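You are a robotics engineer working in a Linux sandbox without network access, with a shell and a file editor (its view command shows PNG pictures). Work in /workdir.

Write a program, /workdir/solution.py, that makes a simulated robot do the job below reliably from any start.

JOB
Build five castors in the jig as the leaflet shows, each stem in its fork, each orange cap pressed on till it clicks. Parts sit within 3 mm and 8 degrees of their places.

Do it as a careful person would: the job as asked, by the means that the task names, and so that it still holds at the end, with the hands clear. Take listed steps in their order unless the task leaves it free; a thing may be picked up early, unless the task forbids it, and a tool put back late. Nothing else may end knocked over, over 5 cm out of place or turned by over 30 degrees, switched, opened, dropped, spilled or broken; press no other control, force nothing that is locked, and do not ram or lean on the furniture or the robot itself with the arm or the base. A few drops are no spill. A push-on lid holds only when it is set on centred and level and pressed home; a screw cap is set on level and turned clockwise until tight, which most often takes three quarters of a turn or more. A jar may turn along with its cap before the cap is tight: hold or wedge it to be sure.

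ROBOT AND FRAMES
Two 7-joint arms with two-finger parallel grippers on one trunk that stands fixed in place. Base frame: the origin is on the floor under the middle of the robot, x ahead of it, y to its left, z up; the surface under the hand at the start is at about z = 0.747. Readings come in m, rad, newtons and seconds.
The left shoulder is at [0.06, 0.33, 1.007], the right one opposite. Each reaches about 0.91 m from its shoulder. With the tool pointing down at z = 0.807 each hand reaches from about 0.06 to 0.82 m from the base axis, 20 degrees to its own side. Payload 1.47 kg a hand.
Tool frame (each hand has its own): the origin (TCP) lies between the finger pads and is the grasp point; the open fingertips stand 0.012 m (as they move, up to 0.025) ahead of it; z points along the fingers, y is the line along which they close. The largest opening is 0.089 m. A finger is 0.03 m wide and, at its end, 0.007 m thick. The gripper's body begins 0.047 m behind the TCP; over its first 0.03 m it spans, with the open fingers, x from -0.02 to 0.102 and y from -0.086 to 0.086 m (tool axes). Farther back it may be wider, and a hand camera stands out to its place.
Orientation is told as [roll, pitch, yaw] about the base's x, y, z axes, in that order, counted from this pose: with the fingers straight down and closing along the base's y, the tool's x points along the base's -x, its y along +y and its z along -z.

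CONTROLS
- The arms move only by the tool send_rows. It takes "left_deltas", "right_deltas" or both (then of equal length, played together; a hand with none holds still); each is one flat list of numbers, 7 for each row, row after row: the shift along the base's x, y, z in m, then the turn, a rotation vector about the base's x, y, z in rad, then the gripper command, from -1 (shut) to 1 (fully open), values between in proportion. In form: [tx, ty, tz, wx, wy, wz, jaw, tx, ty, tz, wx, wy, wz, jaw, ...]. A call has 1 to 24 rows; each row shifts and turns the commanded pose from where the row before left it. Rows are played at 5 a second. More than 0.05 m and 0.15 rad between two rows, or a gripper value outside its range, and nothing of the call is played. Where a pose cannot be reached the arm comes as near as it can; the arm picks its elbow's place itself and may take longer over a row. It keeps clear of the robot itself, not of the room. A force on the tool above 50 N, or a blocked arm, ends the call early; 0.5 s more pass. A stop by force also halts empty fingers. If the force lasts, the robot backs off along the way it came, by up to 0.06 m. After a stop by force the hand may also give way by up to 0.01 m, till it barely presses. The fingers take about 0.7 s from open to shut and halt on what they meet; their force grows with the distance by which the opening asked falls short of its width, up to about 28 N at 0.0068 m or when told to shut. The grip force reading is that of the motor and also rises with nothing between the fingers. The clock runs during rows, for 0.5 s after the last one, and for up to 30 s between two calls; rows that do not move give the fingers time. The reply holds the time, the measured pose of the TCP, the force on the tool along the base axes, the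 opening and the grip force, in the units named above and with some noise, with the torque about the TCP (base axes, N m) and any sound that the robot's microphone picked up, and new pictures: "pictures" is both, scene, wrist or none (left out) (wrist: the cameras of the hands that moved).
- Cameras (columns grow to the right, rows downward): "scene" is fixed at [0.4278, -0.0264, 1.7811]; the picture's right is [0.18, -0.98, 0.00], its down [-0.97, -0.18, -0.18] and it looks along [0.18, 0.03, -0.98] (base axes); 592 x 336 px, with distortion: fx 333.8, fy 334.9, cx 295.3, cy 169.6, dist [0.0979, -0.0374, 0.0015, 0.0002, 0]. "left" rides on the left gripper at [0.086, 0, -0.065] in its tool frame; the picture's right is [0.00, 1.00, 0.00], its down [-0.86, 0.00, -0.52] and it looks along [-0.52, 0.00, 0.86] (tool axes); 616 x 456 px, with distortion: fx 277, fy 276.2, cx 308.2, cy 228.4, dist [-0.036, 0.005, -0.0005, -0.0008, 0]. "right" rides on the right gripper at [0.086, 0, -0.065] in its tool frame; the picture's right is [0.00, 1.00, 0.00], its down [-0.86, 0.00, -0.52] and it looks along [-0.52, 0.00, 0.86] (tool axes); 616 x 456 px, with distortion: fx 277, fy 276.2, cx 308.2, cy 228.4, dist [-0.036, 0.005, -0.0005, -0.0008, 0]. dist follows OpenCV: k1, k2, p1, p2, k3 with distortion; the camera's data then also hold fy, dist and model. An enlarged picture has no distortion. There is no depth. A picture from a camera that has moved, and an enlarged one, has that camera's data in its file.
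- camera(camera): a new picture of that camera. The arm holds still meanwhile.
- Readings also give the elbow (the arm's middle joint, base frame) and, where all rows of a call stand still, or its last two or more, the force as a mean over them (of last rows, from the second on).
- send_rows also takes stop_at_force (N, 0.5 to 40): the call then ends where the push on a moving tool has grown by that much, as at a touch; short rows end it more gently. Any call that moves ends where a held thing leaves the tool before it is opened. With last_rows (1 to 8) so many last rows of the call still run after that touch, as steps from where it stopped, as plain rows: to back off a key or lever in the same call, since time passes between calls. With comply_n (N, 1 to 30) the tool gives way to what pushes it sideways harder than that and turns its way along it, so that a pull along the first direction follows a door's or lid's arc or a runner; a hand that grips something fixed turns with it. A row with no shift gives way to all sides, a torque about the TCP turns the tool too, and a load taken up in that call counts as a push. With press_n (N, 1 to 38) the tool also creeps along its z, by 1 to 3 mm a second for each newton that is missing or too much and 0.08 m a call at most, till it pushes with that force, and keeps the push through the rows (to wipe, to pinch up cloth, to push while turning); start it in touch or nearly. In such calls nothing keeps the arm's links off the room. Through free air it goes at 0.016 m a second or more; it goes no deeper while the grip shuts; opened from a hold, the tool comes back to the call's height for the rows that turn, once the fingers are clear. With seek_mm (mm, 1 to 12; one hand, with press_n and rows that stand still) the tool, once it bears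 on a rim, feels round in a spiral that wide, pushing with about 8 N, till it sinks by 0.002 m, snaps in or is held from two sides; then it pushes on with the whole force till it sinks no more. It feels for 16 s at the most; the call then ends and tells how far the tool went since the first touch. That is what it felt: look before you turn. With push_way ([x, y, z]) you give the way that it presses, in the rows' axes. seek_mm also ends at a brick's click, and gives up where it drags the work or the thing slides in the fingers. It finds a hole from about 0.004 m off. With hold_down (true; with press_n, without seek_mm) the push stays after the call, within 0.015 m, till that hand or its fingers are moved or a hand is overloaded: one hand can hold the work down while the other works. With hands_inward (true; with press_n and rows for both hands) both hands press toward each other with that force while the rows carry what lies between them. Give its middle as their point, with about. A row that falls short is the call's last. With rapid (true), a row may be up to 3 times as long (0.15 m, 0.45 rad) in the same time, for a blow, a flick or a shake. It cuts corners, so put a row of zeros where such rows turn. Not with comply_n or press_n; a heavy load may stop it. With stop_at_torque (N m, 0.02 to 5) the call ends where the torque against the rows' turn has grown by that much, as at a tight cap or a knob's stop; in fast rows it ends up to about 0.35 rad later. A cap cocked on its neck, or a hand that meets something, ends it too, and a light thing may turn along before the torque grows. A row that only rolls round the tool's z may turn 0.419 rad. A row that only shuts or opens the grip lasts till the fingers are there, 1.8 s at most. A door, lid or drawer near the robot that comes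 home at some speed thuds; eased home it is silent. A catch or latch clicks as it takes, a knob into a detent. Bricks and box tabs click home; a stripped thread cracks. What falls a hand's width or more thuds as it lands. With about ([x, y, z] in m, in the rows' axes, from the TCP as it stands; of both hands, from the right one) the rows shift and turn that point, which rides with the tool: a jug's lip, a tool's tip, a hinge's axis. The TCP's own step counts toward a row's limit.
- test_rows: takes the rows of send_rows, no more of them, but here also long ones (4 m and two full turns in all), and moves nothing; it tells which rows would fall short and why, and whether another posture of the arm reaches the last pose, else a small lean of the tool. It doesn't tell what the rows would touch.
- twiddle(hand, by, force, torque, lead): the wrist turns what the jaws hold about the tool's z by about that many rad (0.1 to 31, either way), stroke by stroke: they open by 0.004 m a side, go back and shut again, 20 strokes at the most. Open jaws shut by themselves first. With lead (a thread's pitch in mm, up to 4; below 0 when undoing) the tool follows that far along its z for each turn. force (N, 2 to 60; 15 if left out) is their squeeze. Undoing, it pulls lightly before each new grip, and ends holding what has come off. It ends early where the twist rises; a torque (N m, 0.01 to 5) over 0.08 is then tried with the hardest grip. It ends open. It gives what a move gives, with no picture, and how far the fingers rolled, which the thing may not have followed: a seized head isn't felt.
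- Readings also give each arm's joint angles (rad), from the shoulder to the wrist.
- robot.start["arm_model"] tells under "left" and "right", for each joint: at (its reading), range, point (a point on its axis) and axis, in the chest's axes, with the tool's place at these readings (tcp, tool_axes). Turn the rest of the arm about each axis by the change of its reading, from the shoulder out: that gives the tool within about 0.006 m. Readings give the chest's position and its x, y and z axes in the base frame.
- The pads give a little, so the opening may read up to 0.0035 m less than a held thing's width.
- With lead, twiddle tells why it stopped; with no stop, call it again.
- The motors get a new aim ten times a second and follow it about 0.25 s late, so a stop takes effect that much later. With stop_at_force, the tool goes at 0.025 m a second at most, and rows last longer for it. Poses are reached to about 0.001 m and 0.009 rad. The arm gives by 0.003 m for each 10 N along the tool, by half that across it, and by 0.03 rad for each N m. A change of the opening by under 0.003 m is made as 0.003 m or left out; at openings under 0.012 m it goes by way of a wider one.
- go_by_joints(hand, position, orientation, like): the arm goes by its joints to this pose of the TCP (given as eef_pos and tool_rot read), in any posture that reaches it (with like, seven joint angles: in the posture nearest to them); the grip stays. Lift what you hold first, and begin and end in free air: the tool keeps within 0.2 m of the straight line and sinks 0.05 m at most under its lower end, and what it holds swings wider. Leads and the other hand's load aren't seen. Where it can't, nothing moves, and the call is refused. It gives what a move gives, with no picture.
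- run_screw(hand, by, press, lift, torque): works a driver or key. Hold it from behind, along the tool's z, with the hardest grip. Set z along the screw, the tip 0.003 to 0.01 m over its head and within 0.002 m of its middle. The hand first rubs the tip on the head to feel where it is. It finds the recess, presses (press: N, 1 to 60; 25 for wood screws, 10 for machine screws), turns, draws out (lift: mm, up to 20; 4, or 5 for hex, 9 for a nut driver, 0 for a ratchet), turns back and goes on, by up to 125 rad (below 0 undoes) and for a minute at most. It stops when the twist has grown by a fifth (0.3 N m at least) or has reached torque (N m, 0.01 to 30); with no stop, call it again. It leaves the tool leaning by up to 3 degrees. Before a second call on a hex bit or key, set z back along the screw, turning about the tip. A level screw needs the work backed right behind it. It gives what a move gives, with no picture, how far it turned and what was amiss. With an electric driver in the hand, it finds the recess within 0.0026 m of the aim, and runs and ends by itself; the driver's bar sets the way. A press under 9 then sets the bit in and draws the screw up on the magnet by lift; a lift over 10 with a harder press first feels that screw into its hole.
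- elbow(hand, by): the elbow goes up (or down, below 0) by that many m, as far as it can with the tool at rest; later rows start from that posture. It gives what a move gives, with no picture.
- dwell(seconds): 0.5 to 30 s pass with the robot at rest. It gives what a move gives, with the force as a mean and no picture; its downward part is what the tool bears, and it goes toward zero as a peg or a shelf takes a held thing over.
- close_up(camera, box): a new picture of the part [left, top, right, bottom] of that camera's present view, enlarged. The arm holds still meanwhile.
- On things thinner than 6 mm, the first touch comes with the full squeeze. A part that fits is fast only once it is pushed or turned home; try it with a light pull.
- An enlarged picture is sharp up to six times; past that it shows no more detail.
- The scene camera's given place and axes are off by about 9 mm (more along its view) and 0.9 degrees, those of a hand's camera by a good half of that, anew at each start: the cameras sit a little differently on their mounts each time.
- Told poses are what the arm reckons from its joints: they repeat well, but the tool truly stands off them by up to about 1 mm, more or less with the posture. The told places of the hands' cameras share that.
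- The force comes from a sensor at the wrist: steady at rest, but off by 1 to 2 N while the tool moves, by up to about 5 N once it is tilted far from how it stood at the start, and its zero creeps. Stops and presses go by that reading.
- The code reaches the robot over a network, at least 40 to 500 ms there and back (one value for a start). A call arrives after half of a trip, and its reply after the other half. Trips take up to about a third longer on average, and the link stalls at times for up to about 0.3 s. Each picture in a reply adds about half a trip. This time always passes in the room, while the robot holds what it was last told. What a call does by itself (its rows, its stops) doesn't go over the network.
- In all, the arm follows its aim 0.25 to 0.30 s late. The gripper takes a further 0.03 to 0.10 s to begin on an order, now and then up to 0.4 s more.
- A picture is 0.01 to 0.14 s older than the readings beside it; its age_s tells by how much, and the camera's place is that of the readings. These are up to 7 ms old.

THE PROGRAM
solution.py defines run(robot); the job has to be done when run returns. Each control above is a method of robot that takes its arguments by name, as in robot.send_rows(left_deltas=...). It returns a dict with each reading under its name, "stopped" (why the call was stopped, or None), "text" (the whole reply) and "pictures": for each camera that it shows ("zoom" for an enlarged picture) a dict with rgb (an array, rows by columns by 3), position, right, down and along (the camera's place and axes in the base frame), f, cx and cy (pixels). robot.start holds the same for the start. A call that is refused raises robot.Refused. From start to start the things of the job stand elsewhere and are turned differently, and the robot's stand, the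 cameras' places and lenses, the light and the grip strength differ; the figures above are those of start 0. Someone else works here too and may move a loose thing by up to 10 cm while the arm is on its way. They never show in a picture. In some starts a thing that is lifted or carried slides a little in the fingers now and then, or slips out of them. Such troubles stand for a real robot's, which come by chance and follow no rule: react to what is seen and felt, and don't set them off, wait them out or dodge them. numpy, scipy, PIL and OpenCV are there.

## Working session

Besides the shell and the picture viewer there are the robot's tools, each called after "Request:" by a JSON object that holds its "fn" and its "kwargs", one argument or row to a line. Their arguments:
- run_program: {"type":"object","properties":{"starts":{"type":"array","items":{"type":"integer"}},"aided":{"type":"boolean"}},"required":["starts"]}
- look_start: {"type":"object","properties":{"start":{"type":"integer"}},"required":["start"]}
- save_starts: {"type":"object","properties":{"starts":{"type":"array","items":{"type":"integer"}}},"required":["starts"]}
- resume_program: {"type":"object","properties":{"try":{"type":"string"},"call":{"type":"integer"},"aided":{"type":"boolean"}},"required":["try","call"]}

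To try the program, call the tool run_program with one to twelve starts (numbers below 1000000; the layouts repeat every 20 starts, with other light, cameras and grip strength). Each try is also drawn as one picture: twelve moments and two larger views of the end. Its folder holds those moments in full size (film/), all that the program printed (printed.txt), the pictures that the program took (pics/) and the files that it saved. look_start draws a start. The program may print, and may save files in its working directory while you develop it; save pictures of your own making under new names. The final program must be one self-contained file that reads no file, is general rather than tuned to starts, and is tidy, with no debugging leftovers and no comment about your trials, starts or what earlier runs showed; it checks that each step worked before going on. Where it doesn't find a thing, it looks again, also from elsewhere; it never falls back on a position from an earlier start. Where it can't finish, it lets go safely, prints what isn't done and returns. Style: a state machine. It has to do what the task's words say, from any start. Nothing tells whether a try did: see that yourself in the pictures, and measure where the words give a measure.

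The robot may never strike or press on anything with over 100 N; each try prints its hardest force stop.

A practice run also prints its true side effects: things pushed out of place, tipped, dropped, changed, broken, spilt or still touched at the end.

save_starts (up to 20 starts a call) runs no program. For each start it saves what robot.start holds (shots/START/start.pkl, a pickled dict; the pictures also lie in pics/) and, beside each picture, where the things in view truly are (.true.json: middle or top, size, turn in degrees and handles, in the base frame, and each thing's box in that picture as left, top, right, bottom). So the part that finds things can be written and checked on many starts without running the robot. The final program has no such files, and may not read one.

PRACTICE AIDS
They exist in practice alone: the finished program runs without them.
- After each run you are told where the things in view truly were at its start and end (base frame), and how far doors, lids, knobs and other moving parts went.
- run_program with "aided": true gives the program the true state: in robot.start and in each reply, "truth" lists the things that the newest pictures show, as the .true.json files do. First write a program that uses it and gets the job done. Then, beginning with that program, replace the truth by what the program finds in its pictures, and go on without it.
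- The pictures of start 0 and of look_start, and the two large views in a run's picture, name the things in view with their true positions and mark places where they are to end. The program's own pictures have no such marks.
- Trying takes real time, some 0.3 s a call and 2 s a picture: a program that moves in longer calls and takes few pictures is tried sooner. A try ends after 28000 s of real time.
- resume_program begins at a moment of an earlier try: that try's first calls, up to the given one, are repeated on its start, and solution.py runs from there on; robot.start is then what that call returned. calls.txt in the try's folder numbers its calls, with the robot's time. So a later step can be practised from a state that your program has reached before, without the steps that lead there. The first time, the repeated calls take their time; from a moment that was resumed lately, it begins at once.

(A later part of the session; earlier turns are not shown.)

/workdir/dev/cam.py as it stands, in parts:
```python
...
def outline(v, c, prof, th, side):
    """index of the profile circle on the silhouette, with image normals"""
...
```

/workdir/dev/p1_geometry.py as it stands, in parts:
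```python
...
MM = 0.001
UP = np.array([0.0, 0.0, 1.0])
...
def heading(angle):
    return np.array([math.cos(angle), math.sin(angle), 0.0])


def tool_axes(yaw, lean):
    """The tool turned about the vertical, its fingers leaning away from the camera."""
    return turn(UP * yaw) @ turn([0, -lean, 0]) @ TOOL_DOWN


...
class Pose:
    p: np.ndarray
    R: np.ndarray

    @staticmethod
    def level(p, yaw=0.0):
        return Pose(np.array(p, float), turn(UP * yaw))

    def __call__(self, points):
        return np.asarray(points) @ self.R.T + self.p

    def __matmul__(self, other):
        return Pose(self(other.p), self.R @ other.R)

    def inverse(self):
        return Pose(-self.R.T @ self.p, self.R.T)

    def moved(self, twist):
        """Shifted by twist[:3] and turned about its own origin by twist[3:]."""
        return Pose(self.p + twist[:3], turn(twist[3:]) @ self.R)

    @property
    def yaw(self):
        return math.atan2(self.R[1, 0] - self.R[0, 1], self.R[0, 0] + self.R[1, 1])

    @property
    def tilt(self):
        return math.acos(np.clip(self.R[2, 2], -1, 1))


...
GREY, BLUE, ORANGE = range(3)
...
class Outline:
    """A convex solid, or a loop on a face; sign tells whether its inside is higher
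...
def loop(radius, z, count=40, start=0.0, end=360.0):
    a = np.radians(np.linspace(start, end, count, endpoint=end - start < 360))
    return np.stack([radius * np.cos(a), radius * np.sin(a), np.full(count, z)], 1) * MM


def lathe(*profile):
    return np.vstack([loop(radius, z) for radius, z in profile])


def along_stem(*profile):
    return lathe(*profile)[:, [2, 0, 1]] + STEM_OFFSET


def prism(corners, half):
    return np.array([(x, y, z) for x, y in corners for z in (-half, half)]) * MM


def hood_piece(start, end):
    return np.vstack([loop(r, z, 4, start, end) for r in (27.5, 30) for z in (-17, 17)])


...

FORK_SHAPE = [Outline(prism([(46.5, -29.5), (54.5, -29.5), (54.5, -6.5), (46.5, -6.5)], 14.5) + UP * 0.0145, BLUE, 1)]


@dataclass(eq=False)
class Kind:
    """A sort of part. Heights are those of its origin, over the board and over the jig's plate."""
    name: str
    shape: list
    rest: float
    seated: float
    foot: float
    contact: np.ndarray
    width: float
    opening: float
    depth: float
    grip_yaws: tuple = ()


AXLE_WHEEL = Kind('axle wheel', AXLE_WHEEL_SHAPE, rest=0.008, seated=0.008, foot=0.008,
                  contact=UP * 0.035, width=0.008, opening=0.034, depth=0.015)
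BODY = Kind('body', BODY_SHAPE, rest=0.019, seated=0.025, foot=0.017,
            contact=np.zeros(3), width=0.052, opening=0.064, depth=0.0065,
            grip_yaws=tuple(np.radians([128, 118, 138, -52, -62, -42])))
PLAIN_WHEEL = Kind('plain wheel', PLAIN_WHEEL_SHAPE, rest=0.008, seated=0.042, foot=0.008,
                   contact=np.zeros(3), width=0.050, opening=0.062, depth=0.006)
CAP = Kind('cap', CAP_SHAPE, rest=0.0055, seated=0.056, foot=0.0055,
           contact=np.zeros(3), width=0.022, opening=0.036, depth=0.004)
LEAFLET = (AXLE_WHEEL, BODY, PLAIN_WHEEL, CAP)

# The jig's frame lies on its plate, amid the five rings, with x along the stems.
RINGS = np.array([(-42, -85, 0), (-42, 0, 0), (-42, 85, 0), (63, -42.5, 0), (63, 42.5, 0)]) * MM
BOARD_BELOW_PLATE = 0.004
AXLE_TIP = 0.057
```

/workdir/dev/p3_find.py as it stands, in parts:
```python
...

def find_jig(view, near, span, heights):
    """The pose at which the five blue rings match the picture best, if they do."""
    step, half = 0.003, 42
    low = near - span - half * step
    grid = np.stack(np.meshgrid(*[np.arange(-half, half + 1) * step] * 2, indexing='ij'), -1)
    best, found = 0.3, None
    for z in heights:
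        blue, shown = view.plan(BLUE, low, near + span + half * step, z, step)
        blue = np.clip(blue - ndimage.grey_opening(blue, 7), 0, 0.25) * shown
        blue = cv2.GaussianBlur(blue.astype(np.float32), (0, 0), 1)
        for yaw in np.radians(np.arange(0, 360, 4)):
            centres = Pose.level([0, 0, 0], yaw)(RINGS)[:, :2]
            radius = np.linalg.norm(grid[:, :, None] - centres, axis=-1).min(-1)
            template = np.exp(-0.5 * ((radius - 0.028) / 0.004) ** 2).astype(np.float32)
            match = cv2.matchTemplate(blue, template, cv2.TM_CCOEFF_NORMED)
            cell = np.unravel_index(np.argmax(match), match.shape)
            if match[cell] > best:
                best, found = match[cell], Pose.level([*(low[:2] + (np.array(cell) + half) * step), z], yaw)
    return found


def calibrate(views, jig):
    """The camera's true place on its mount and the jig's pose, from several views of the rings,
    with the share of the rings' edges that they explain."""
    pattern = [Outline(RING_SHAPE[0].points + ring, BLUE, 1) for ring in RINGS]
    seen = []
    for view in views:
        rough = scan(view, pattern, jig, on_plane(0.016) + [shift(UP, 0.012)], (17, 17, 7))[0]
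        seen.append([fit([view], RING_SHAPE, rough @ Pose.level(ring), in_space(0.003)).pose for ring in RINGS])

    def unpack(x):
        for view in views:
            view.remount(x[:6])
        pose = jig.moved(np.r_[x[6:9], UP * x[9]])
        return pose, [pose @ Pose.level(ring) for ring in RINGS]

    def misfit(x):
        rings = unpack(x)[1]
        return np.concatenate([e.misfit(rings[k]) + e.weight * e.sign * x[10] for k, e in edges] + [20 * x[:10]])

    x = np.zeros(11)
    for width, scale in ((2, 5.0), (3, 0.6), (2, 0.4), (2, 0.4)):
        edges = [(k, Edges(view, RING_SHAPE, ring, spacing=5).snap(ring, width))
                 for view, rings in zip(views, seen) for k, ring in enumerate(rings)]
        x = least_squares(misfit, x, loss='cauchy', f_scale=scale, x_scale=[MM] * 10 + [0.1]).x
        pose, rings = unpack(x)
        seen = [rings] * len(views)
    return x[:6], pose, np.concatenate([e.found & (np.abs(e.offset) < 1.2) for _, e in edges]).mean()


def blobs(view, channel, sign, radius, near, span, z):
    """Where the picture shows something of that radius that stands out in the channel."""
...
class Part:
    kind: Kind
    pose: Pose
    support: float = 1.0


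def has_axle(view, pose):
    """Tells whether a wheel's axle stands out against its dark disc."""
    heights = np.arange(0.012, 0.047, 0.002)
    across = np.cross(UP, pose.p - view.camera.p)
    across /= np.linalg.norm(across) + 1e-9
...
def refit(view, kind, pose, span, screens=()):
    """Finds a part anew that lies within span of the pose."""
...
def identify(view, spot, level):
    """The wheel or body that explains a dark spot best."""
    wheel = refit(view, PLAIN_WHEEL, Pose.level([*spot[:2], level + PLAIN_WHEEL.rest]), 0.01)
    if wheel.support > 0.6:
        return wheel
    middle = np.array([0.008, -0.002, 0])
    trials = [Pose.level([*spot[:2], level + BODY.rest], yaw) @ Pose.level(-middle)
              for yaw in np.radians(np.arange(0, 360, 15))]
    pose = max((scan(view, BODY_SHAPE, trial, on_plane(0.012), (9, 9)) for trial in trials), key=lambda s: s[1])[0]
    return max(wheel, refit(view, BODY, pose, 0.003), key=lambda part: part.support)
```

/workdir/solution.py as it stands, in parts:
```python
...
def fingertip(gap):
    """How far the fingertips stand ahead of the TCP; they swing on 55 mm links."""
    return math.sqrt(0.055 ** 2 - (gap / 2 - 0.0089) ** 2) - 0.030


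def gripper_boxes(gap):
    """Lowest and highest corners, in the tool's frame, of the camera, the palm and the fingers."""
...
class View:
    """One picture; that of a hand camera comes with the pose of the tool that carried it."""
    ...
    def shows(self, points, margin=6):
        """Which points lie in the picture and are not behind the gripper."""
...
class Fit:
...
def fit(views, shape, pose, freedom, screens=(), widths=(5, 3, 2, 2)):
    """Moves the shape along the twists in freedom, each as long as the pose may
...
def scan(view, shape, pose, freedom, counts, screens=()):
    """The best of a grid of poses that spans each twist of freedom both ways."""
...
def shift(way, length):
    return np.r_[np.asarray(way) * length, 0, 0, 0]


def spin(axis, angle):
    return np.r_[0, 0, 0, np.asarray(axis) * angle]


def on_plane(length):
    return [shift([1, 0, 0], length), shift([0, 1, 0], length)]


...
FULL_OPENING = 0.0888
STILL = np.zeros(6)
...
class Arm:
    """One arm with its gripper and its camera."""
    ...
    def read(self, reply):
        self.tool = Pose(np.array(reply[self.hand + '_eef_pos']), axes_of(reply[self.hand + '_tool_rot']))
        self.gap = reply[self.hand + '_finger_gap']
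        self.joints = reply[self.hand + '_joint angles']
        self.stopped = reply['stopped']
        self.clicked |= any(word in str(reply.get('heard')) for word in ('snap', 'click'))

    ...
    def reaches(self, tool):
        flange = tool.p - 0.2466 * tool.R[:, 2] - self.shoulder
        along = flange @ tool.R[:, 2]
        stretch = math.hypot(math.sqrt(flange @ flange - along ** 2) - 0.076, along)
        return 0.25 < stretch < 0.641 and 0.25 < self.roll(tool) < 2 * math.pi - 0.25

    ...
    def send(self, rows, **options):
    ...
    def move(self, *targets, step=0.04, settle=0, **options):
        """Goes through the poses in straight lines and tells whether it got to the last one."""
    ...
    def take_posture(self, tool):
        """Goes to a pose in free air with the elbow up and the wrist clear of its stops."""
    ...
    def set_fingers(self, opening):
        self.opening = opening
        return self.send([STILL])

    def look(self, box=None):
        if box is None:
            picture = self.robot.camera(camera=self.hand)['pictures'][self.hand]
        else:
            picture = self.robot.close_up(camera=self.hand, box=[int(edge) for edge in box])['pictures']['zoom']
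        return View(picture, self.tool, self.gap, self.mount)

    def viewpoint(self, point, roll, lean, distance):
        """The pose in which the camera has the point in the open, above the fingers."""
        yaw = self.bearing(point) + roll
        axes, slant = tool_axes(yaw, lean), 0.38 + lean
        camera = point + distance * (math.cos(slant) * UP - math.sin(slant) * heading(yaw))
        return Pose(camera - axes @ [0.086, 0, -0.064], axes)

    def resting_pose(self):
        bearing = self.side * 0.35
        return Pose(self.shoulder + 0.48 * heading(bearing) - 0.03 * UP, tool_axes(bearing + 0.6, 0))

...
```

View /workdir/pics/a.png

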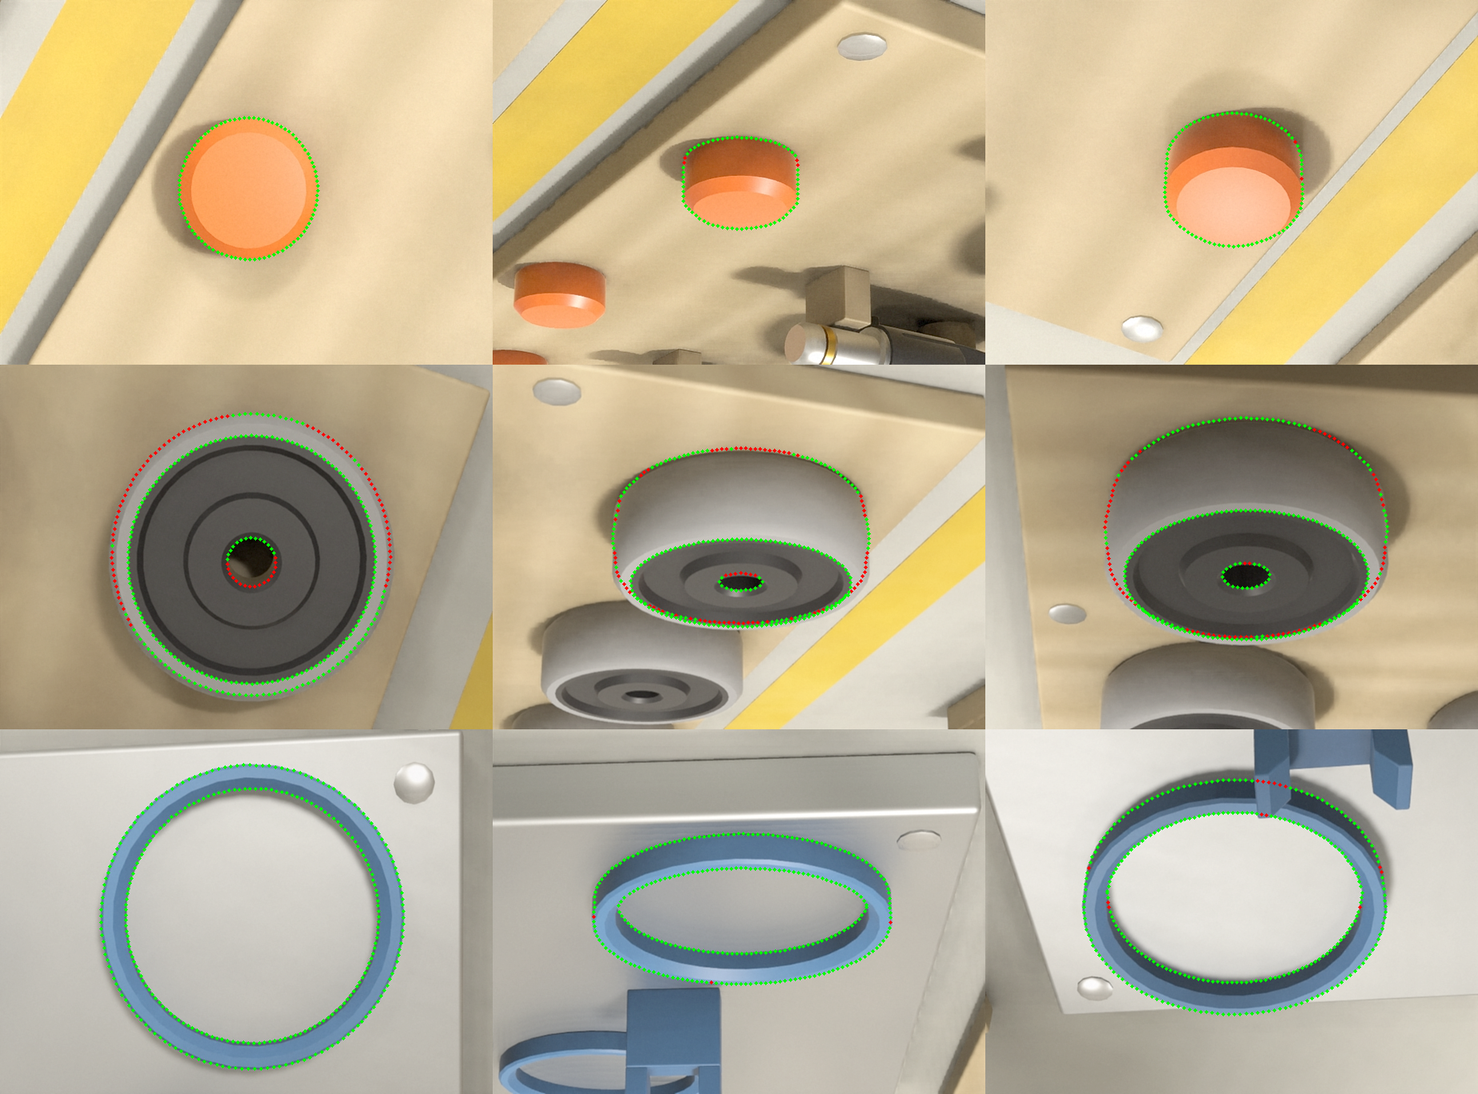

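View /workdir/pics/b.png

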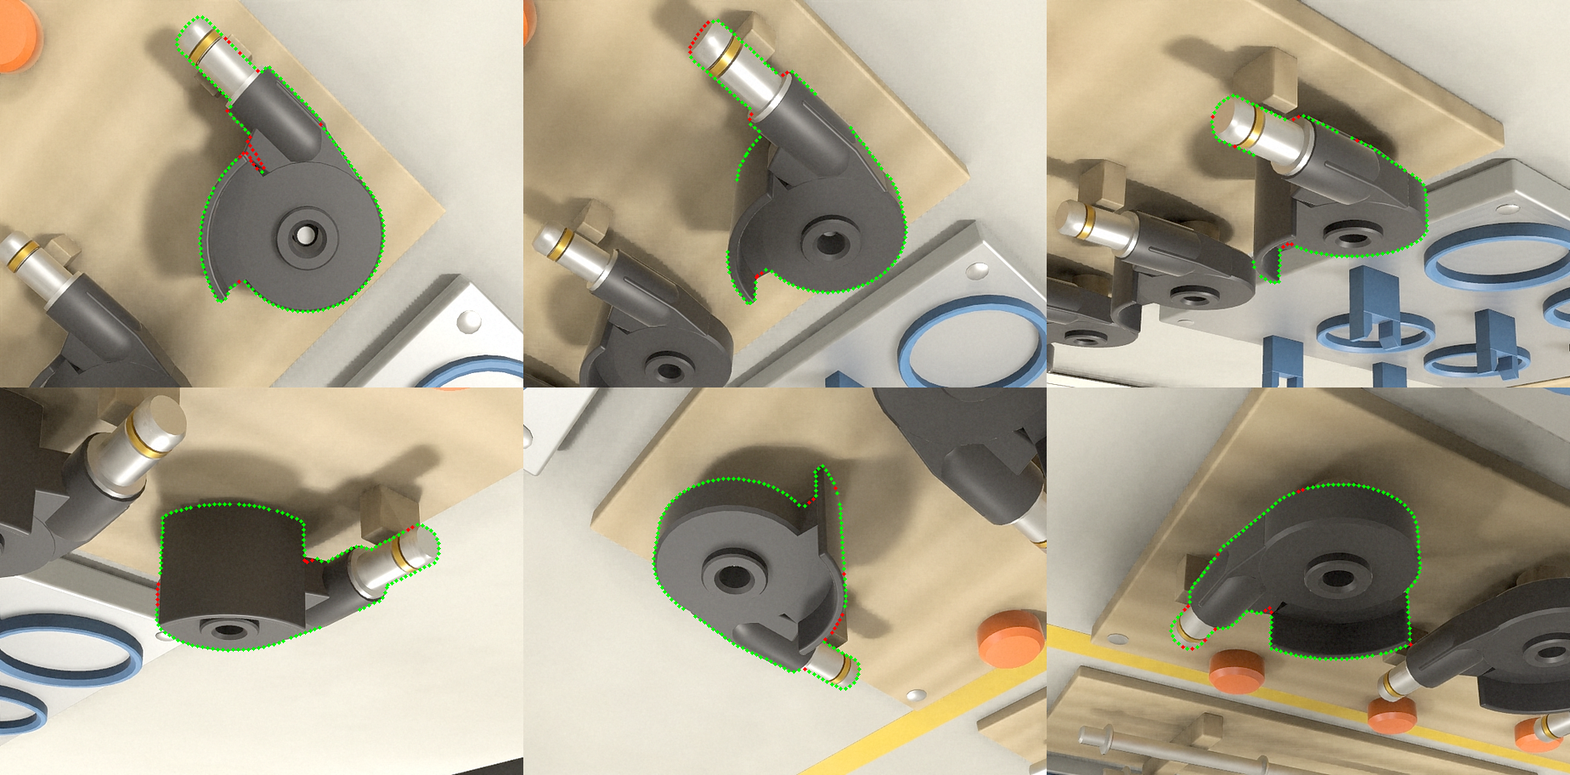

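```bash
cd /workdir; tail -7 runs/005_start0/printed.txt | cut -c1-160; python3 - <<'E'
s=open('dev/p1_geometry.py').read()
a=s.index("def hood_piece"); b=s.index("FORK_SHAPE")
s=s[:a]+'''def arc(radii, half, start, end):
    return np.vstack([loop(r, z, 5, start, end) for r in radii for z in (-half, half)])


STEM_OFFSET = np.array([0, -17.8, 0]) * MM

TYRE = Outline(lathe((23.3, -8), (24.7, -6.5), (25, 0), (24.7, 6.5), (23.3, 8)), sign=0)
WHEEL_FACES = [Outline(loop(21.4, 8), face=UP), Outline(loop(21.4, -8), face=-UP)]
AXLE = Outline(lathe((4, 8), (4, 48.4), (3.4, 49)), sign=0)
PLAIN_WHEEL_SHAPE = [TYRE, *WHEEL_FACES]
AXLE_WHEEL_SHAPE = [TYRE, AXLE, *WHEEL_FACES]
BODY_SHAPE = [
    Outline(lathe((21.8, -5.5), (21.8, 5.5))),
    Outline(prism([(0, -21.9), (19.4, -24.8), (30, -24.5), (30, -7), (27, -3), (0, 0)], 5.4)),
    Outline(along_stem((4, 16), (8.1, 20), (8.1, 40))),
    Outline(along_stem((5.5, 40), (5.5, 61), (4, 62.5)), sign=0),
    *(Outline(arc((27, 29.3), 16.6, a, a + 21.6)) for a in (-8.6, 13, 34.5, 56)),
    Outline(np.vstack([arc((27,), 5.5, -8.6, 77.6), arc((0,), 5.5, 0, 0)])),
]
CAP_SHAPE = [Outline(lathe((11, -5.3), (11, 2.5), (8.85, 4.8)), ORANGE, 1)]
RING_SHAPE = [Outline(lathe((29.5, 0), (29.5, 5.6)), BLUE, 1),
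              *(Outline(loop(r, z), BLUE, -1, UP, hole=True) for r, z in ((25.4, 0), (25.4, 3.7), (27.2, 5.6)))]
'''+s[b:]
a=s.index("@dataclass(eq=False)\nclass Kind"); b=s.index("# The jig's frame")
s=s[:a]+'''@dataclass(eq=False)
class Kind:
    """A sort of part, and how it is handled."""
    name: str
    shape: list
    rest: float          # height of its origin over the board
    seated: float        # the same over the jig's plate, once it is in place
    travel: float        # how far it slides into its place
    contact: np.ndarray  # the point that comes between the pads
    depth: float         # how far the fingertips reach past that point
    width: float
    opening: float
    grip_yaws: tuple = ()  # the tool's yaws in its frame; none if it is round


AXLE_WHEEL = Kind('axle wheel', AXLE_WHEEL_SHAPE, rest=0.008, seated=0.008, travel=0.006,
                  contact=UP * 0.035, depth=0.015, width=0.008, opening=0.034)
BODY = Kind('body', BODY_SHAPE, rest=0.019, seated=0.025, travel=0.041,
            contact=heading(0.61) * 0.0037, depth=0.0065, width=0.051, opening=0.066,
            grip_yaws=tuple(np.radians([125, 135, 145, -55, -45, -65])))
PLAIN_WHEEL = Kind('plain wheel', PLAIN_WHEEL_SHAPE, rest=0.008, seated=0.042, travel=0.023,
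                   contact=np.zeros(3), depth=0.006, width=0.050, opening=0.062)
CAP = Kind('cap', CAP_SHAPE, rest=0.0053, seated=0.0555, travel=0.007,
           contact=np.zeros(3), depth=0.0038, width=0.022, opening=0.036)
LEAFLET = (AXLE_WHEEL, BODY, PLAIN_WHEEL, CAP)

'''+s[b:]
s=s.replace("AXLE_TIP = 0.057\n","")
s=s.replace('''    @property
    def yaw(self):''','''    def raised(self, height):
        return Pose(self.p + UP * height, self.R)

    @property
    def yaw(self):''')
open('dev/p1_geometry.py','w').write(s)

s=open('dev/p3_find.py').read()
s=s.replace('''    support: float = 1.0

''','''    support: float = 1.0

    @property
    def points(self):
        return self.pose(np.vstack([outline.points for outline in self.kind.shape]))

''')
s=s.replace('''    if wheel.support > 0.6:
        return wheel
''','''    if wheel.support > SURE:
        return Part(AXLE_WHEEL if has_axle(view, wheel.pose) > 0.42 else PLAIN_WHEEL, wheel.pose, wheel.support)
''')
s=s.replace('''def find_jig(''','''SURE = 0.7


def find_jig(''')
s+='''

def in_view(view, part):
    return view.shows(part.points).mean() > 0.85


def find_parts(view, near, span, level):
    """The parts that the picture shows standing on the level, within span of a point."""
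    found = [identify(view, spot, level) for spot in blobs(view, GREY, -1, 0.021, near, span, level + 0.018)]
    for spot in blobs(view, ORANGE, 1, 0.011, near, span, level + 0.008):
        found.append(refit(view, CAP, Pose.level([*spot[:2], level + CAP.rest]), 0.005))
    return [part for part in found if part.support > SURE and in_view(view, part)]
'''
open('dev/p3_find.py','w').write(s)
E
cat > dev/p5_plan.py <<'E'


# ---------------------------------------------------------------------------
# Choosing grips
# ---------------------------------------------------------------------------

ALL_YAWS = np.radians(np.arange(0, 360, 8))
LEANS = (0, 0.08, 0.16, 0.22, 0.28, 0.34, 0.42, 0.5)


def clearance(tool, gap, obstacles):
    """The least distance between the gripper and the obstacles as it comes straight down."""
    near = obstacles[np.linalg.norm(obstacles[:, :2] - tool.p[:2], axis=1) < 0.15]
    points = tool.inverse()(np.vstack([near, near - 0.012 * UP, [tool.p - UP]]))[:, None]
    low, high = gripper_boxes(gap).transpose(1, 0, 2)
    return np.linalg.norm(np.maximum(np.maximum(low - points, points - high), 0), axis=-1).min()


def effort(arm, tool, gap, obstacles):
    """How awkward a pose is for the arm; infinite if it is out of reach or too tight."""
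    if not (arm.reaches(tool) and arm.reaches(tool.raised(0.08))):
        return math.inf
    room = clearance(tool, gap, obstacles)
    return math.inf if room < 0.0005 else 0.1 * abs(arm.roll(tool) - 0.5) + 100 * max(0.008 - room, 0)


def grasp(part, yaw, lean):
    """The tool's pose for taking a standing part."""
    kind, axes = part.kind, tool_axes(yaw, lean)
    depth = kind.depth - 0.013 * abs(lean)
    return Pose(part.pose(kind.contact) + axes[:, 2] * (depth - fingertip(kind.width)), axes)


def best_placing(arm, kind, held, goal, obstacles):
    """The easiest pose of the tool that brings a held part to its goal, with its effort."""
    tools = [goal @ Pose.level([0, 0, 0], yaw) @ held.inverse() for yaw in ([0] if kind.grip_yaws else ALL_YAWS)]
    return min(((effort(arm, tool, kind.opening, obstacles), tool) for tool in tools), key=lambda option: option[0])


def plan_grip(arm, part, goal, obstacles):
    """The yaw and the lean of a grip that serves both to take a part and to set it in, if there is one."""
    kind = part.kind
    yaws = part.pose.yaw + np.array(kind.grip_yaws) if kind.grip_yaws else ALL_YAWS
    least, best = math.inf, None
    for lean in LEANS:
        if 2 * lean > least:
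            break
        picks = sorted((effort(arm, grasp(part, yaw, lean), kind.opening, obstacles), yaw) for yaw in yaws)
        for cost, yaw in picks[:len(kind.grip_yaws) or 1]:
            if cost < least:
                held = grasp(part, yaw, lean).inverse() @ part.pose
                cost += 2 * lean + best_placing(arm, kind, held, goal, obstacles)[0]
                if cost < least:
                    least, best = cost, (yaw, lean)
    return best
E
cat > dev/p6_job.py <<'E'


# ---------------------------------------------------------------------------
# The job
# ---------------------------------------------------------------------------

CALIBRATION_VIEWS = ((0.7, 0, 0.26), (0.7, 0.4, 0.21), (0.9, 0, 0.17), (2.1, 0.35, 0.22), (2.1, -0.3, 0.22),
                     (3.5, 0, 0.2))
SEARCH_SPOTS = ((0.11, 0.24), (0.03, 0.2), (0.16, 0.2), (0.03, 0), (-0.1, 0.15), (0.05, 0.36))
PROBES = ((0, 0), (1.5, 0), (-1.5, 0), (0, 1.5), (0, -1.5), (3, 0), (-3, 0))
SAFE_HEIGHT = 0.073
TOUCH = 6
MOST_SETBACKS = 25


class State(Enum):
    PREPARE = auto()
    CALIBRATE = auto()
    CHOOSE = auto()
    SEARCH = auto()
    APPROACH = auto()
    GRIP = auto()
    CARRY = auto()
    INSERT = auto()
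    PRESS = auto()
    RELEASE = auto()
    FINISH = auto()
    DONE = auto()


class Job:
    """The state machine: each state is a method that returns the next state."""

    def __init__(self, robot):
        self.robot = robot
        self.arms = [Arm(robot, 'right'), Arm(robot, 'left')]
        self.arm = self.arms[0]
        self.jig = None
        self.loose = []
        self.built = [0] * len(RINGS)
        self.searched = set()
        self.setbacks = 0
        self.part = self.seat = self.pick = self.place = self.held = self.reference = None

    def run(self):
        state = State.PREPARE
        while state is not State.DONE:
            state = getattr(self, state.name.lower())()

    # What is known

    @property
    def wanted(self):
        return LEAFLET[min(self.built)]

    def seated(self, seat, kind):
        return Part(kind, self.arm.jig @ Pose.level(RINGS[seat] + UP * kind.seated))

    def stack(self, seat):
        return [self.seated(seat, kind) for kind in LEAFLET[:self.built[seat]]]

    def obstacles(self):
        parts = [part for part in self.loose if part is not self.part]
        parts += [part for seat in range(len(RINGS)) for part in self.stack(seat)]
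        fittings = [self.arm.jig(outline.points + ring) for ring in RINGS for outline in FORK_SHAPE + RING_SHAPE[:1]]
        return np.vstack(fittings + [part.points for part in parts])

    def note_parts(self, view, near, span):
        level = self.arm.jig.p[2] - BOARD_BELOW_PLATE
        found = find_parts(view, near, span, level)
        for part in found:
            if np.linalg.norm(self.arm.jig(RINGS)[:, :2] - part.pose.p[:2], axis=1).min() > 0.03:
                self.loose = [old for old in self.loose if np.linalg.norm(old.pose.p[:2] - part.pose.p[:2]) > 0.02]
                self.loose.append(part)

    def forget_part(self):
        self.loose = [part for part in self.loose if part is not self.part]

    def setback(self, what, state):
        print(f'{self.part.kind.name}: {what}')
        self.setbacks += 1
        return state if self.setbacks <= MOST_SETBACKS else State.FINISH

    # Moving about

    def above(self, tool):
        """The pose over this one in which the gripper, and what it holds, clears all parts."""
        lowest = tool([(x, 0, z) for x, z in ((-0.015, 0.025), (0.015, 0.025), (0.102, -0.047))])[:, 2].min()
        if self.held is not None:
            lowest = min(lowest, Part(self.part.kind, tool @ self.held).points[:, 2].min())
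        return tool.raised(max(self.jig.p[2] + SAFE_HEIGHT - lowest, 0))

    def travel(self, target):
        return self.arm.move(self.above(self.arm.tool), self.above(target), settle=2)

    def use(self, arm):
        if arm is not self.arm:
            self.travel(self.arm.resting_pose())
            self.arm = arm
            arm.take_posture(arm.resting_pose())

    # The states

    def prepare(self):
        for arm in self.arms:
            if not arm.take_posture(arm.resting_pose()):
                arm.move(arm.resting_pose())
        scene = View(self.robot.camera(camera='scene')['pictures']['scene'])
        self.jig = find_jig(scene, np.array([0.55, 0, 0]), 0.3, [0.75])
        return State.CALIBRATE if self.jig else State.FINISH

    def calibrate(self):
        for arm in self.arms:
            self.use(arm)
            views = []
            for roll, lean, distance in CALIBRATION_VIEWS:
                self.travel(arm.viewpoint(self.jig.p, roll, lean, distance))
                views.append(arm.look())
                if len(views) == 1:
                    self.jig = find_jig(views[0], self.jig.p, 0.06, self.jig.p[2] + np.arange(-0.03, 0.031, 0.01))
            arm.mount, arm.jig, share = calibrate(views, self.jig)
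            self.jig = arm.jig
            self.survey(SEARCH_SPOTS[0])
        return State.CHOOSE

    def survey(self, spot):
        arm = self.arm
        point = self.jig.p + [spot[0], arm.side * spot[1], 0]
        arm.opening = FULL_OPENING
        self.travel(arm.viewpoint(point, 1.6, -0.2, 0.25))
        self.note_parts(arm.look(), point, 0.24)

    def choose(self):
        if min(self.built) == len(LEAFLET):
            return State.FINISH
        options = [(np.linalg.norm(part.pose.p - arm.shoulder), arm, part)
                   for arm in self.arms for part in self.loose if part.kind is self.wanted]
        for _, arm, self.part in sorted(options, key=lambda option: option[0]):
            seats = [seat for seat, layers in enumerate(self.built) if layers == min(self.built)]
            for self.seat in sorted(seats, key=lambda seat: arm.side * self.jig(RINGS[seat])[1]):
                self.grip_angles = plan_grip(arm, self.part, self.seated(self.seat, self.wanted).pose, self.obstacles())
                if self.grip_angles:
                    self.use(arm)
                    return State.APPROACH
        return State.SEARCH

    def search(self):
        for spot in SEARCH_SPOTS:
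            for arm in sorted(self.arms, key=lambda arm: arm is not self.arm):
                if (arm, spot) not in self.searched:
                    self.searched.add((arm, spot))
                    self.use(arm)
                    self.survey(spot)
                    return State.CHOOSE
        return State.FINISH

    def approach(self):
        arm, kind = self.arm, self.part.kind
        arm.opening = kind.opening
        if not self.travel(grasp(self.part, *self.grip_angles)):
            self.forget_part()
            return self.setback('the hand did not get there', State.CHOOSE)
        view = arm.look()
        expected = Pose.level([*self.part.pose.p[:2], arm.jig.p[2] - BOARD_BELOW_PLATE + kind.rest], self.part.pose.yaw)
        seen = refit(view, kind, expected, 0.006)
        if seen.support < SURE:
            self.forget_part()
            self.note_parts(view, self.part.pose.p, 0.14)
            return self.setback('it is not where it was', State.CHOOSE)
        self.part.pose = seen.pose
        self.pick = grasp(self.part, *self.grip_angles)
        return State.GRIP

    def grip(self):
        arm, kind = self.arm, self.part.kind
        arm.move(self.above(self.pick), self.pick, step=0.005, stop_at_force=TOUCH)
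        self.forget_part()
        if arm.tool.p[2] > self.pick.p[2] + 0.003:
            return self.setback('something is in the way', State.CHOOSE)
        arm.set_fingers(0)
        if abs(arm.gap - kind.width) > 0.003:
            arm.set_fingers(kind.opening)
            return self.setback('it is not between the fingers', State.CHOOSE)
        view = arm.look()
        twist = [spin(UP, 0.1)] if kind.grip_yaws else []
        pose = fit([view], kind.shape, self.part.pose, on_plane(0.002) + twist).pose
        self.held = arm.tool.inverse() @ pose
        self.reference = self.held.inverse() @ self.track(view).pose
        goal = self.seated(self.seat, kind).pose
        self.place = best_placing(arm, kind, self.held, goal, self.obstacles())[1]
        return State.CARRY

    def track(self, view):
        """The held part's pose in the tool's frame, as the picture shows it."""
        kind, (x, y, z) = self.part.kind, view.tool.R.T
        pose = view.tool @ self.held
        swing = spin(y, 1) + shift(np.cross(y, pose.p - pose(kind.contact)), 1)
        pose = scan(view, kind.shape, pose, [shift(x, 0.006), shift(z, 0.008), 0.2 * swing], (9, 11, 5))[0]
        twist = [spin(pose.R[:, 2], 0.05)] if kind.grip_yaws else []
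        result = fit([view], kind.shape, pose, [shift(x, 0.002), shift(y, 0.0005), shift(z, 0.002), 0.05 * swing] + twist)
        return Fit(view.tool.inverse() @ result.pose, result.support, result.count)

    def lost(self):
        self.held = None
        self.searched.clear()
        self.arm.set_fingers(self.part.kind.opening)
        return self.setback('it slipped out of the fingers', State.CHOOSE)

    def carry(self):
        arm, kind = self.arm, self.part.kind
        arm.move(arm.tool.raised(0.02), step=0.01)
        self.travel(self.place)
        if abs(arm.gap - kind.width) > 0.004:
            return self.lost()
        view = arm.look()
        now = self.track(view)
        held = now.pose @ self.reference.inverse()
        self.slide = held.p - self.held.p
        if np.linalg.norm(self.slide) > 0.0015:
            self.held = held
        carried = arm.tool @ self.held
        screens = [(kind.shape, carried)] + [(part.kind.shape, part.pose) for part in self.stack(self.seat)]
        ring = fit([view], RING_SHAPE, arm.jig @ Pose.level(RINGS[self.seat]), on_plane(0.0015), screens)
        self.ring = ring
        goal = Pose.level(ring.pose.p + UP * kind.seated, ring.pose.yaw if kind.grip_yaws else carried.yaw)
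        self.place = goal @ self.held.inverse()
        return State.INSERT

    def insert(self):
        arm, kind = self.arm, self.part.kind
        entry = kind.travel + 0.004
        for probe in PROBES:
            aim = Pose(self.place.p + self.place.R[:, :2] @ probe * MM * [1, 1, 0], self.place.R)
            arm.move(aim.raised(max(entry, arm.tool.p[2] - aim.p[2])), aim.raised(entry), step=0.005, settle=1,
                     stop_at_force=TOUCH)
            arm.clicked = False
            arm.move(aim.raised(entry), aim.raised(-0.004), step=0.002, stop_at_force=TOUCH)
            if abs(arm.gap - kind.width) > 0.004:
                return self.lost()
            self.short = arm.tool.p[2] - aim.p[2]
            if self.short < (0.0045 if kind is CAP else 0.003):
                return State.PRESS if kind is CAP else State.RELEASE
            print(f'{kind.name}: stopped {self.short / MM:.1f} mm short')
            arm.move(arm.tool.raised(entry - self.short), step=0.005)
        return State.RELEASE

    def press(self):
        for force in (20, 30, 38):
            self.arm.send([STILL] * 6, press_n=force, push_way=[0, 0, -1])
            if self.arm.clicked:
                break
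        self.force = force
        return State.RELEASE

    def release(self):
        arm, kind = self.arm, self.part.kind
        arm.set_fingers(kind.opening)
        self.held = None
        self.travel(arm.tool)
        self.seen = refit(arm.look(), kind, self.seated(self.seat, kind).pose, 0.002)
        self.built[self.seat] += 1
        self.searched.clear()
        return State.CHOOSE

    def finish(self):
        if self.jig:
            self.travel(self.arm.resting_pose())
        for seat, layers in enumerate(self.built):
            if layers < len(LEAFLET):
                print(f'Not done: castor {seat + 1} lacks its', ', '.join(kind.name for kind in LEAFLET[layers:]))
        return State.DONE


def run(robot):
    Job(robot).run()
E
cat > dev/trace.py <<'E'

def _wrapstate(name):
    f = getattr(Job, name)
    def g(s):
        out = f(s); n = len(PROXY.log) - 1
        try:
            PROXY.log[-1][2].setdefault('notes', []).append((name, out.name, dict(kind=s.part and s.part.kind.name, seat=s.seat, hand=s.arm.hand, built=list(s.built),
                pose=s.part and (s.part.pose.p, s.part.pose.R), held=s.held and (s.held.p, s.held.R), mount=s.arm.mount, jig=s.arm.jig and (s.arm.jig.p, s.arm.jig.R))))
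            _say(s, name, out, n)
        except Exception as e: print('trace', name, repr(e))
        return out
    setattr(Job, name, g)
_line = []
def _say(s, name, out, n):
    if name == 'calibrate':
        print('jig', *[(a.hand[0], np.round(a.jig.p * 1e3, 1).tolist()) for a in s.arms], ''.join(sorted(p.kind.name[0] for p in s.loose)))
    if name == 'search': print('search #%d' % n, ''.join(sorted(p.kind.name[0] for p in s.loose)))
    if name == 'approach': _line[:] = ['#%d %s%d y%.1f l%.2f' % (n, s.part.kind.name[0], s.seat, *s.grip_angles)]
    if name == 'carry' and out is State.INSERT:
        _line.append('sl%s ring%s %.2f' % (np.round(s.slide * 1e3, 1), np.round((s.ring.pose.p - s.arm.jig(RINGS[s.seat]))[:2] * 1e3, 1), s.ring.support))
    if name == 'insert' and hasattr(s, 'short'): _line.append('sh%.1f' % (s.short * 1e3))
    if name == 'press': _line.append('F%d %s' % (s.force, s.arm.clicked))
    if name == 'release': print(*_line, 'v%.2f' % s.seen.support)
for _s in State:
    if hasattr(Job, _s.name.lower()): _wrapstate(_s.name.lower())
E
cat > dev/build.sh <<'E'
cd /workdir
if [ "$1" = final ]; then cat dev/p[0-9]_*.py > solution.py; else cat dev/p[0-9]_*.py dev/trace.py dev/harness.py > solution.py; fi
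python3 -c "exec(open('solution.py').read())"
E
sh dev/build.sh; OMP_NUM_THREADS=1 python3 dev/t1.py 2>&1 | tail -18 | cut -c1-420
```

```text
      TRUE axle cap [0.506, -0.019, 0.808] -94.0 1 [0.802, 0.813]
r press 36 188.3 [ 0.5064 -0.0188  0.8272]  y0.00 l0.002 F [-10.4, -10.0, 35.2] gap 0.0219 27.7 j7 -2.135   
      TRUE axle cap [0.506, -0.019, 0.808] -94.0 1 [0.802, 0.813]
r open 190.3 [ 0.5062 -0.0194  0.8275]  y0.00 l0.002 F [0.1, -0.2, -0.2] gap 0.036 0.1 j7 -2.136   
      TRUE axle cap [0.505, -0.02, 0.808] -94.0 0 [0.802, 0.813]
r up 191.8 [ 0.5046 -0.0204  0.8788]  y0.00 l0.004 F [0.1, -0.2, -0.2] gap 0.036 0.0 j7 -2.19   
      TRUE axle cap [0.505, -0.02, 0.808] -94.0 0 [0.802, 0.813]
006_start6 l [ 0.549 -0.017  0.76 ] 0.0 [-2.4601 -3.5534  2.5213] [ 0.0276  0.1629 -0.0969] [ 0.5468 -0.0195  0.752 ] -0.0004 0.98 2.0 2.5
    b(0.490 0.354 0.37 ax0.00) p(0.500 0.239 0.78 ax0.17) a(0.503 0.154 0.94 ax0.82) b(0.549 0.034 0.35 ax0.00) p(0.570 0.242 0.83 ax0.12) a(0.572 0.153 0.85 ax0.48) b(0.626 0.343 0.27 ax0.00) b(0.647 0.002 0.50 ax0.00) p(0.659 0.238 0.82 ax0.33) a(0.669 0.162 0.77 ax0.74) p(0.733 0.240 0.84 ax0.15) a(0.745 0.161 0.76 ax0.75) 1.3
    p(0.660 0.238 0.83 ax0.11) a(0.669 0.162 0.89 ax0.82) p(0.733 0.240 0.83 ax0.13) a(0.746 0.160 0.87 ax0.73) p(0.813 0.099 0.20 ax0.06) a(0.814 0.163 0.77 ax0.97) p(0.814 0.252 0.89 ax0.04) p(0.906 -0.016 0.37 ax0.57) b(0.923 0.073 0.40 ax0.00) 1.1
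006_start6 r [ 0.549 -0.023  0.75 ] 0.0 [ 3.9081  1.5185 -6.8311] [-0.076   0.1193  0.3426] [ 0.5466 -0.0193  0.7526] -0.0029 0.96 2.0 2.8
    b(0.508 -0.219 0.30 ax0.17) b(0.565 -0.036 0.28 ax0.24) b(0.562 -0.110 0.22 ax0.18) b(0.574 -0.198 0.94 ax0.16) b(0.597 -0.002 0.39 ax0.02) b(0.640 -0.408 0.46 ax0.00) b(0.654 -0.198 0.78 ax0.42) p(0.687 -0.347 0.38 ax0.29) b(0.734 -0.198 0.64 ax0.50) p(0.752 -0.357 0.59 ax0.00) b(0.756 -0.416 0.56 ax0.12) b(0.734 -0.198 0.66 ax0.56) c(0.543 -0.290 0.73) c(0.625 -0.298 0.94) 3.5
    b(0.655 -0.198 0.60 ax0.09) b(0.675 -0.083 0.25 ax0.02) b(0.692 -0.357 0.33 ax0.18) b(0.734 -0.198 0.82 ax0.20) b(0.768 -0.420 0.55 ax0.00) p(0.778 -0.357 0.36 ax0.11) b(0.771 -0.292 0.22 ax0.19) b(0.830 -0.203 0.63 ax0.76) b(0.879 -0.104 0.51 ax0.07) b(0.920 -0.253 0.49 ax0.03) b(0.919 -0.076 0.33 ax0.02) c(0.679 -0.295 0.89) c(0.750 -0.299 0.85) c(0.803 -0.295 0.93) c(0.889 -0.177 0.32) c(0.889 -0.130 0.33) c(0
006_start15 l [ 0.552 -0.017  0.75 ] 0.0 [-2.9731  2.3642 -9.525 ] [ 0.5611  0.4285 -0.8866] [ 0.5463 -0.0196  0.7536] 0.0083 0.97 2.0 2.4
    b(0.482 0.355 0.37 ax0.12) p(0.499 0.242 0.80 ax0.11) a(0.499 0.166 0.93 ax0.91) b(0.558 0.058 0.21 ax0.45) a(0.573 0.159 0.86 ax0.46) p(0.585 0.239 0.88 ax0.21) p(0.614 0.330 0.22 ax0.00) b(0.649 0.003 0.40 ax0.51) p(0.662 0.153 0.80 ax0.24) p(0.663 0.242 0.83 ax0.20) a(0.738 0.168 0.78 ax0.54) p(0.745 0.244 0.87 ax0.28) 1.4
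    p(0.612 0.351 0.46 ax0.00) a(0.663 0.152 0.88 ax0.84) p(0.663 0.241 0.84 ax0.10) a(0.739 0.167 0.87 ax0.66) p(0.746 0.243 0.89 ax0.21) a(0.814 0.164 0.84 ax1.02) p(0.813 0.244 0.84 ax0.02) b(0.907 0.122 0.57 ax0.49) b(0.925 -0.005 0.47 ax0.31) 1.1
006_start15 r [ 0.546 -0.02   0.75 ] 0.0 [-0.0934  4.3078 -4.6833] [-0.211  -0.1757  0.2391] [ 0.5474 -0.0196  0.753 ] 0.001 0.88 2.0 2.9
    p(0.491 -0.211 0.31 ax0.10) b(0.564 -0.037 0.30 ax0.34) b(0.574 -0.198 0.92 ax0.17) b(0.597 0.002 0.51 ax0.03) b(0.643 -0.410 0.41 ax0.00) b(0.645 -0.079 0.60 ax0.00) b(0.675 -0.339 0.37 ax0.46) p(0.701 -0.222 0.44 ax0.35) p(0.752 -0.356 0.59 ax0.00) b(0.755 -0.415 0.40 ax0.11) b(0.757 -0.200 0.53 ax0.35) c(0.504 -0.305 0.72) c(0.590 -0.295 0.89) 3.2
    b(0.655 -0.198 0.81 ax0.08) p(0.654 -0.082 0.23 ax0.12) b(0.691 -0.359 0.30 ax0.08) b(0.734 -0.198 0.85 ax0.15) b(0.770 -0.421 0.46 ax0.00) p(0.779 -0.362 0.32 ax0.13) b(0.793 -0.301 0.27 ax0.12) b(0.835 -0.202 0.50 ax0.65) b(0.855 -0.401 0.25 ax0.23) p(0.888 -0.091 0.39 ax0.03) c(0.702 -0.294 0.76) c(0.763 -0.304 0.91) c(0.827 -0.304 0.88) c(0.888 -0.176 0.37) c(0.886 -0.131 0.37) c(0.886 -0.084 0.39) 3.1
006_start16 l [ 0.543 -0.017  0.75 ] 0.0 [-3.7762  3.6759  5.7894] [-0.3021  0.0731  0.0331] [ 0.5469 -0.0197  0.7528] 0.004 0.99 2.0 2.4
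    b(0.478 0.354 0.40 ax0.00) a(0.505 0.163 0.92 ax0.73) p(0.508 0.237 0.82 ax0.11) p(0.565 0.057 0.20 ax0.42) a(0.577 0.171 0.88 ax0.50) p(0.575 0.243 0.89 ax0.12) p(0.599 0.330 0.25 ax0.00) p(0.649 0.247 0.84 ax0.37) a(0.651 0.176 0.80 ax0.46) b(0.648 0.002 0.58 ax0.00) p(0.722 0.251 0.88 ax0.33) a(0.732 0.171 0.79 ax0.59) 1.5
    a(0.652 0.176 0.86 ax0.68) p(0.650 0.247 0.82 ax0.12) p(0.722 0.251 0.87 ax0.11) a(0.733 0.171 0.86 ax0.53) p(0.797 0.246 0.85 ax0.02) a(0.802 0.176 0.82 ax1.35) b(0.816 0.097 0.19 ax0.28) b(0.926 -0.006 0.43 ax0.12) b(0.915 0.121 0.63 ax0.47) 1.2
006_start16 r [ 0.552 -0.014  0.76 ] 0.0 [-2.5789 -4.9562  3.6982] [ 0.4122 -0.4693 -0.0527] [ 0.5467 -0.0202  0.7523] -0.0018 0.96 2.0 3.0
    b(0.495 -0.198 0.79 ax0.12) b(0.574 -0.199 0.88 ax0.15) b(0.619 -0.032 0.31 ax0.00) b(0.640 -0.409 0.43 ax0.00) b(0.645 -0.079 0.33 ax0.00) p(0.683 -0.350 0.32 ax0.41) b(0.690 -0.195 0.32 ax0.55) p(0.748 -0.412 0.44 ax0.18) p(0.748 -0.357 0.49 ax0.21) b(0.758 -0.201 0.41 ax0.38) c(0.535 -0.288 0.68) c(0.584 -0.307 0.79) c(0.627 -0.301 0.91) 3.0
    p(0.616 -0.083 0.33 ax0.00) b(0.655 -0.198 0.78 ax0.17) b(0.675 -0.084 0.23 ax0.03) b(0.688 -0.362 0.42 ax0.18) b(0.734 -0.199 0.82 ax0.18) b(0.766 -0.420 0.48 ax0.00) p(0.777 -0.361 0.31 ax0.12) b(0.800 -0.215 0.43 ax0.40) p(0.801 -0.304 0.21 ax0.13) b(0.830 -0.203 0.47 ax0.52) p(0.835 -0.402 0.27 ax0.55) b(0.900 -0.066 0.48 ax0.32) c(0.744 -0.292 0.89) c(0.823 -0.296 0.88) c(0.890 -0.177 0.30) c(0.890 -0.129 0.
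```

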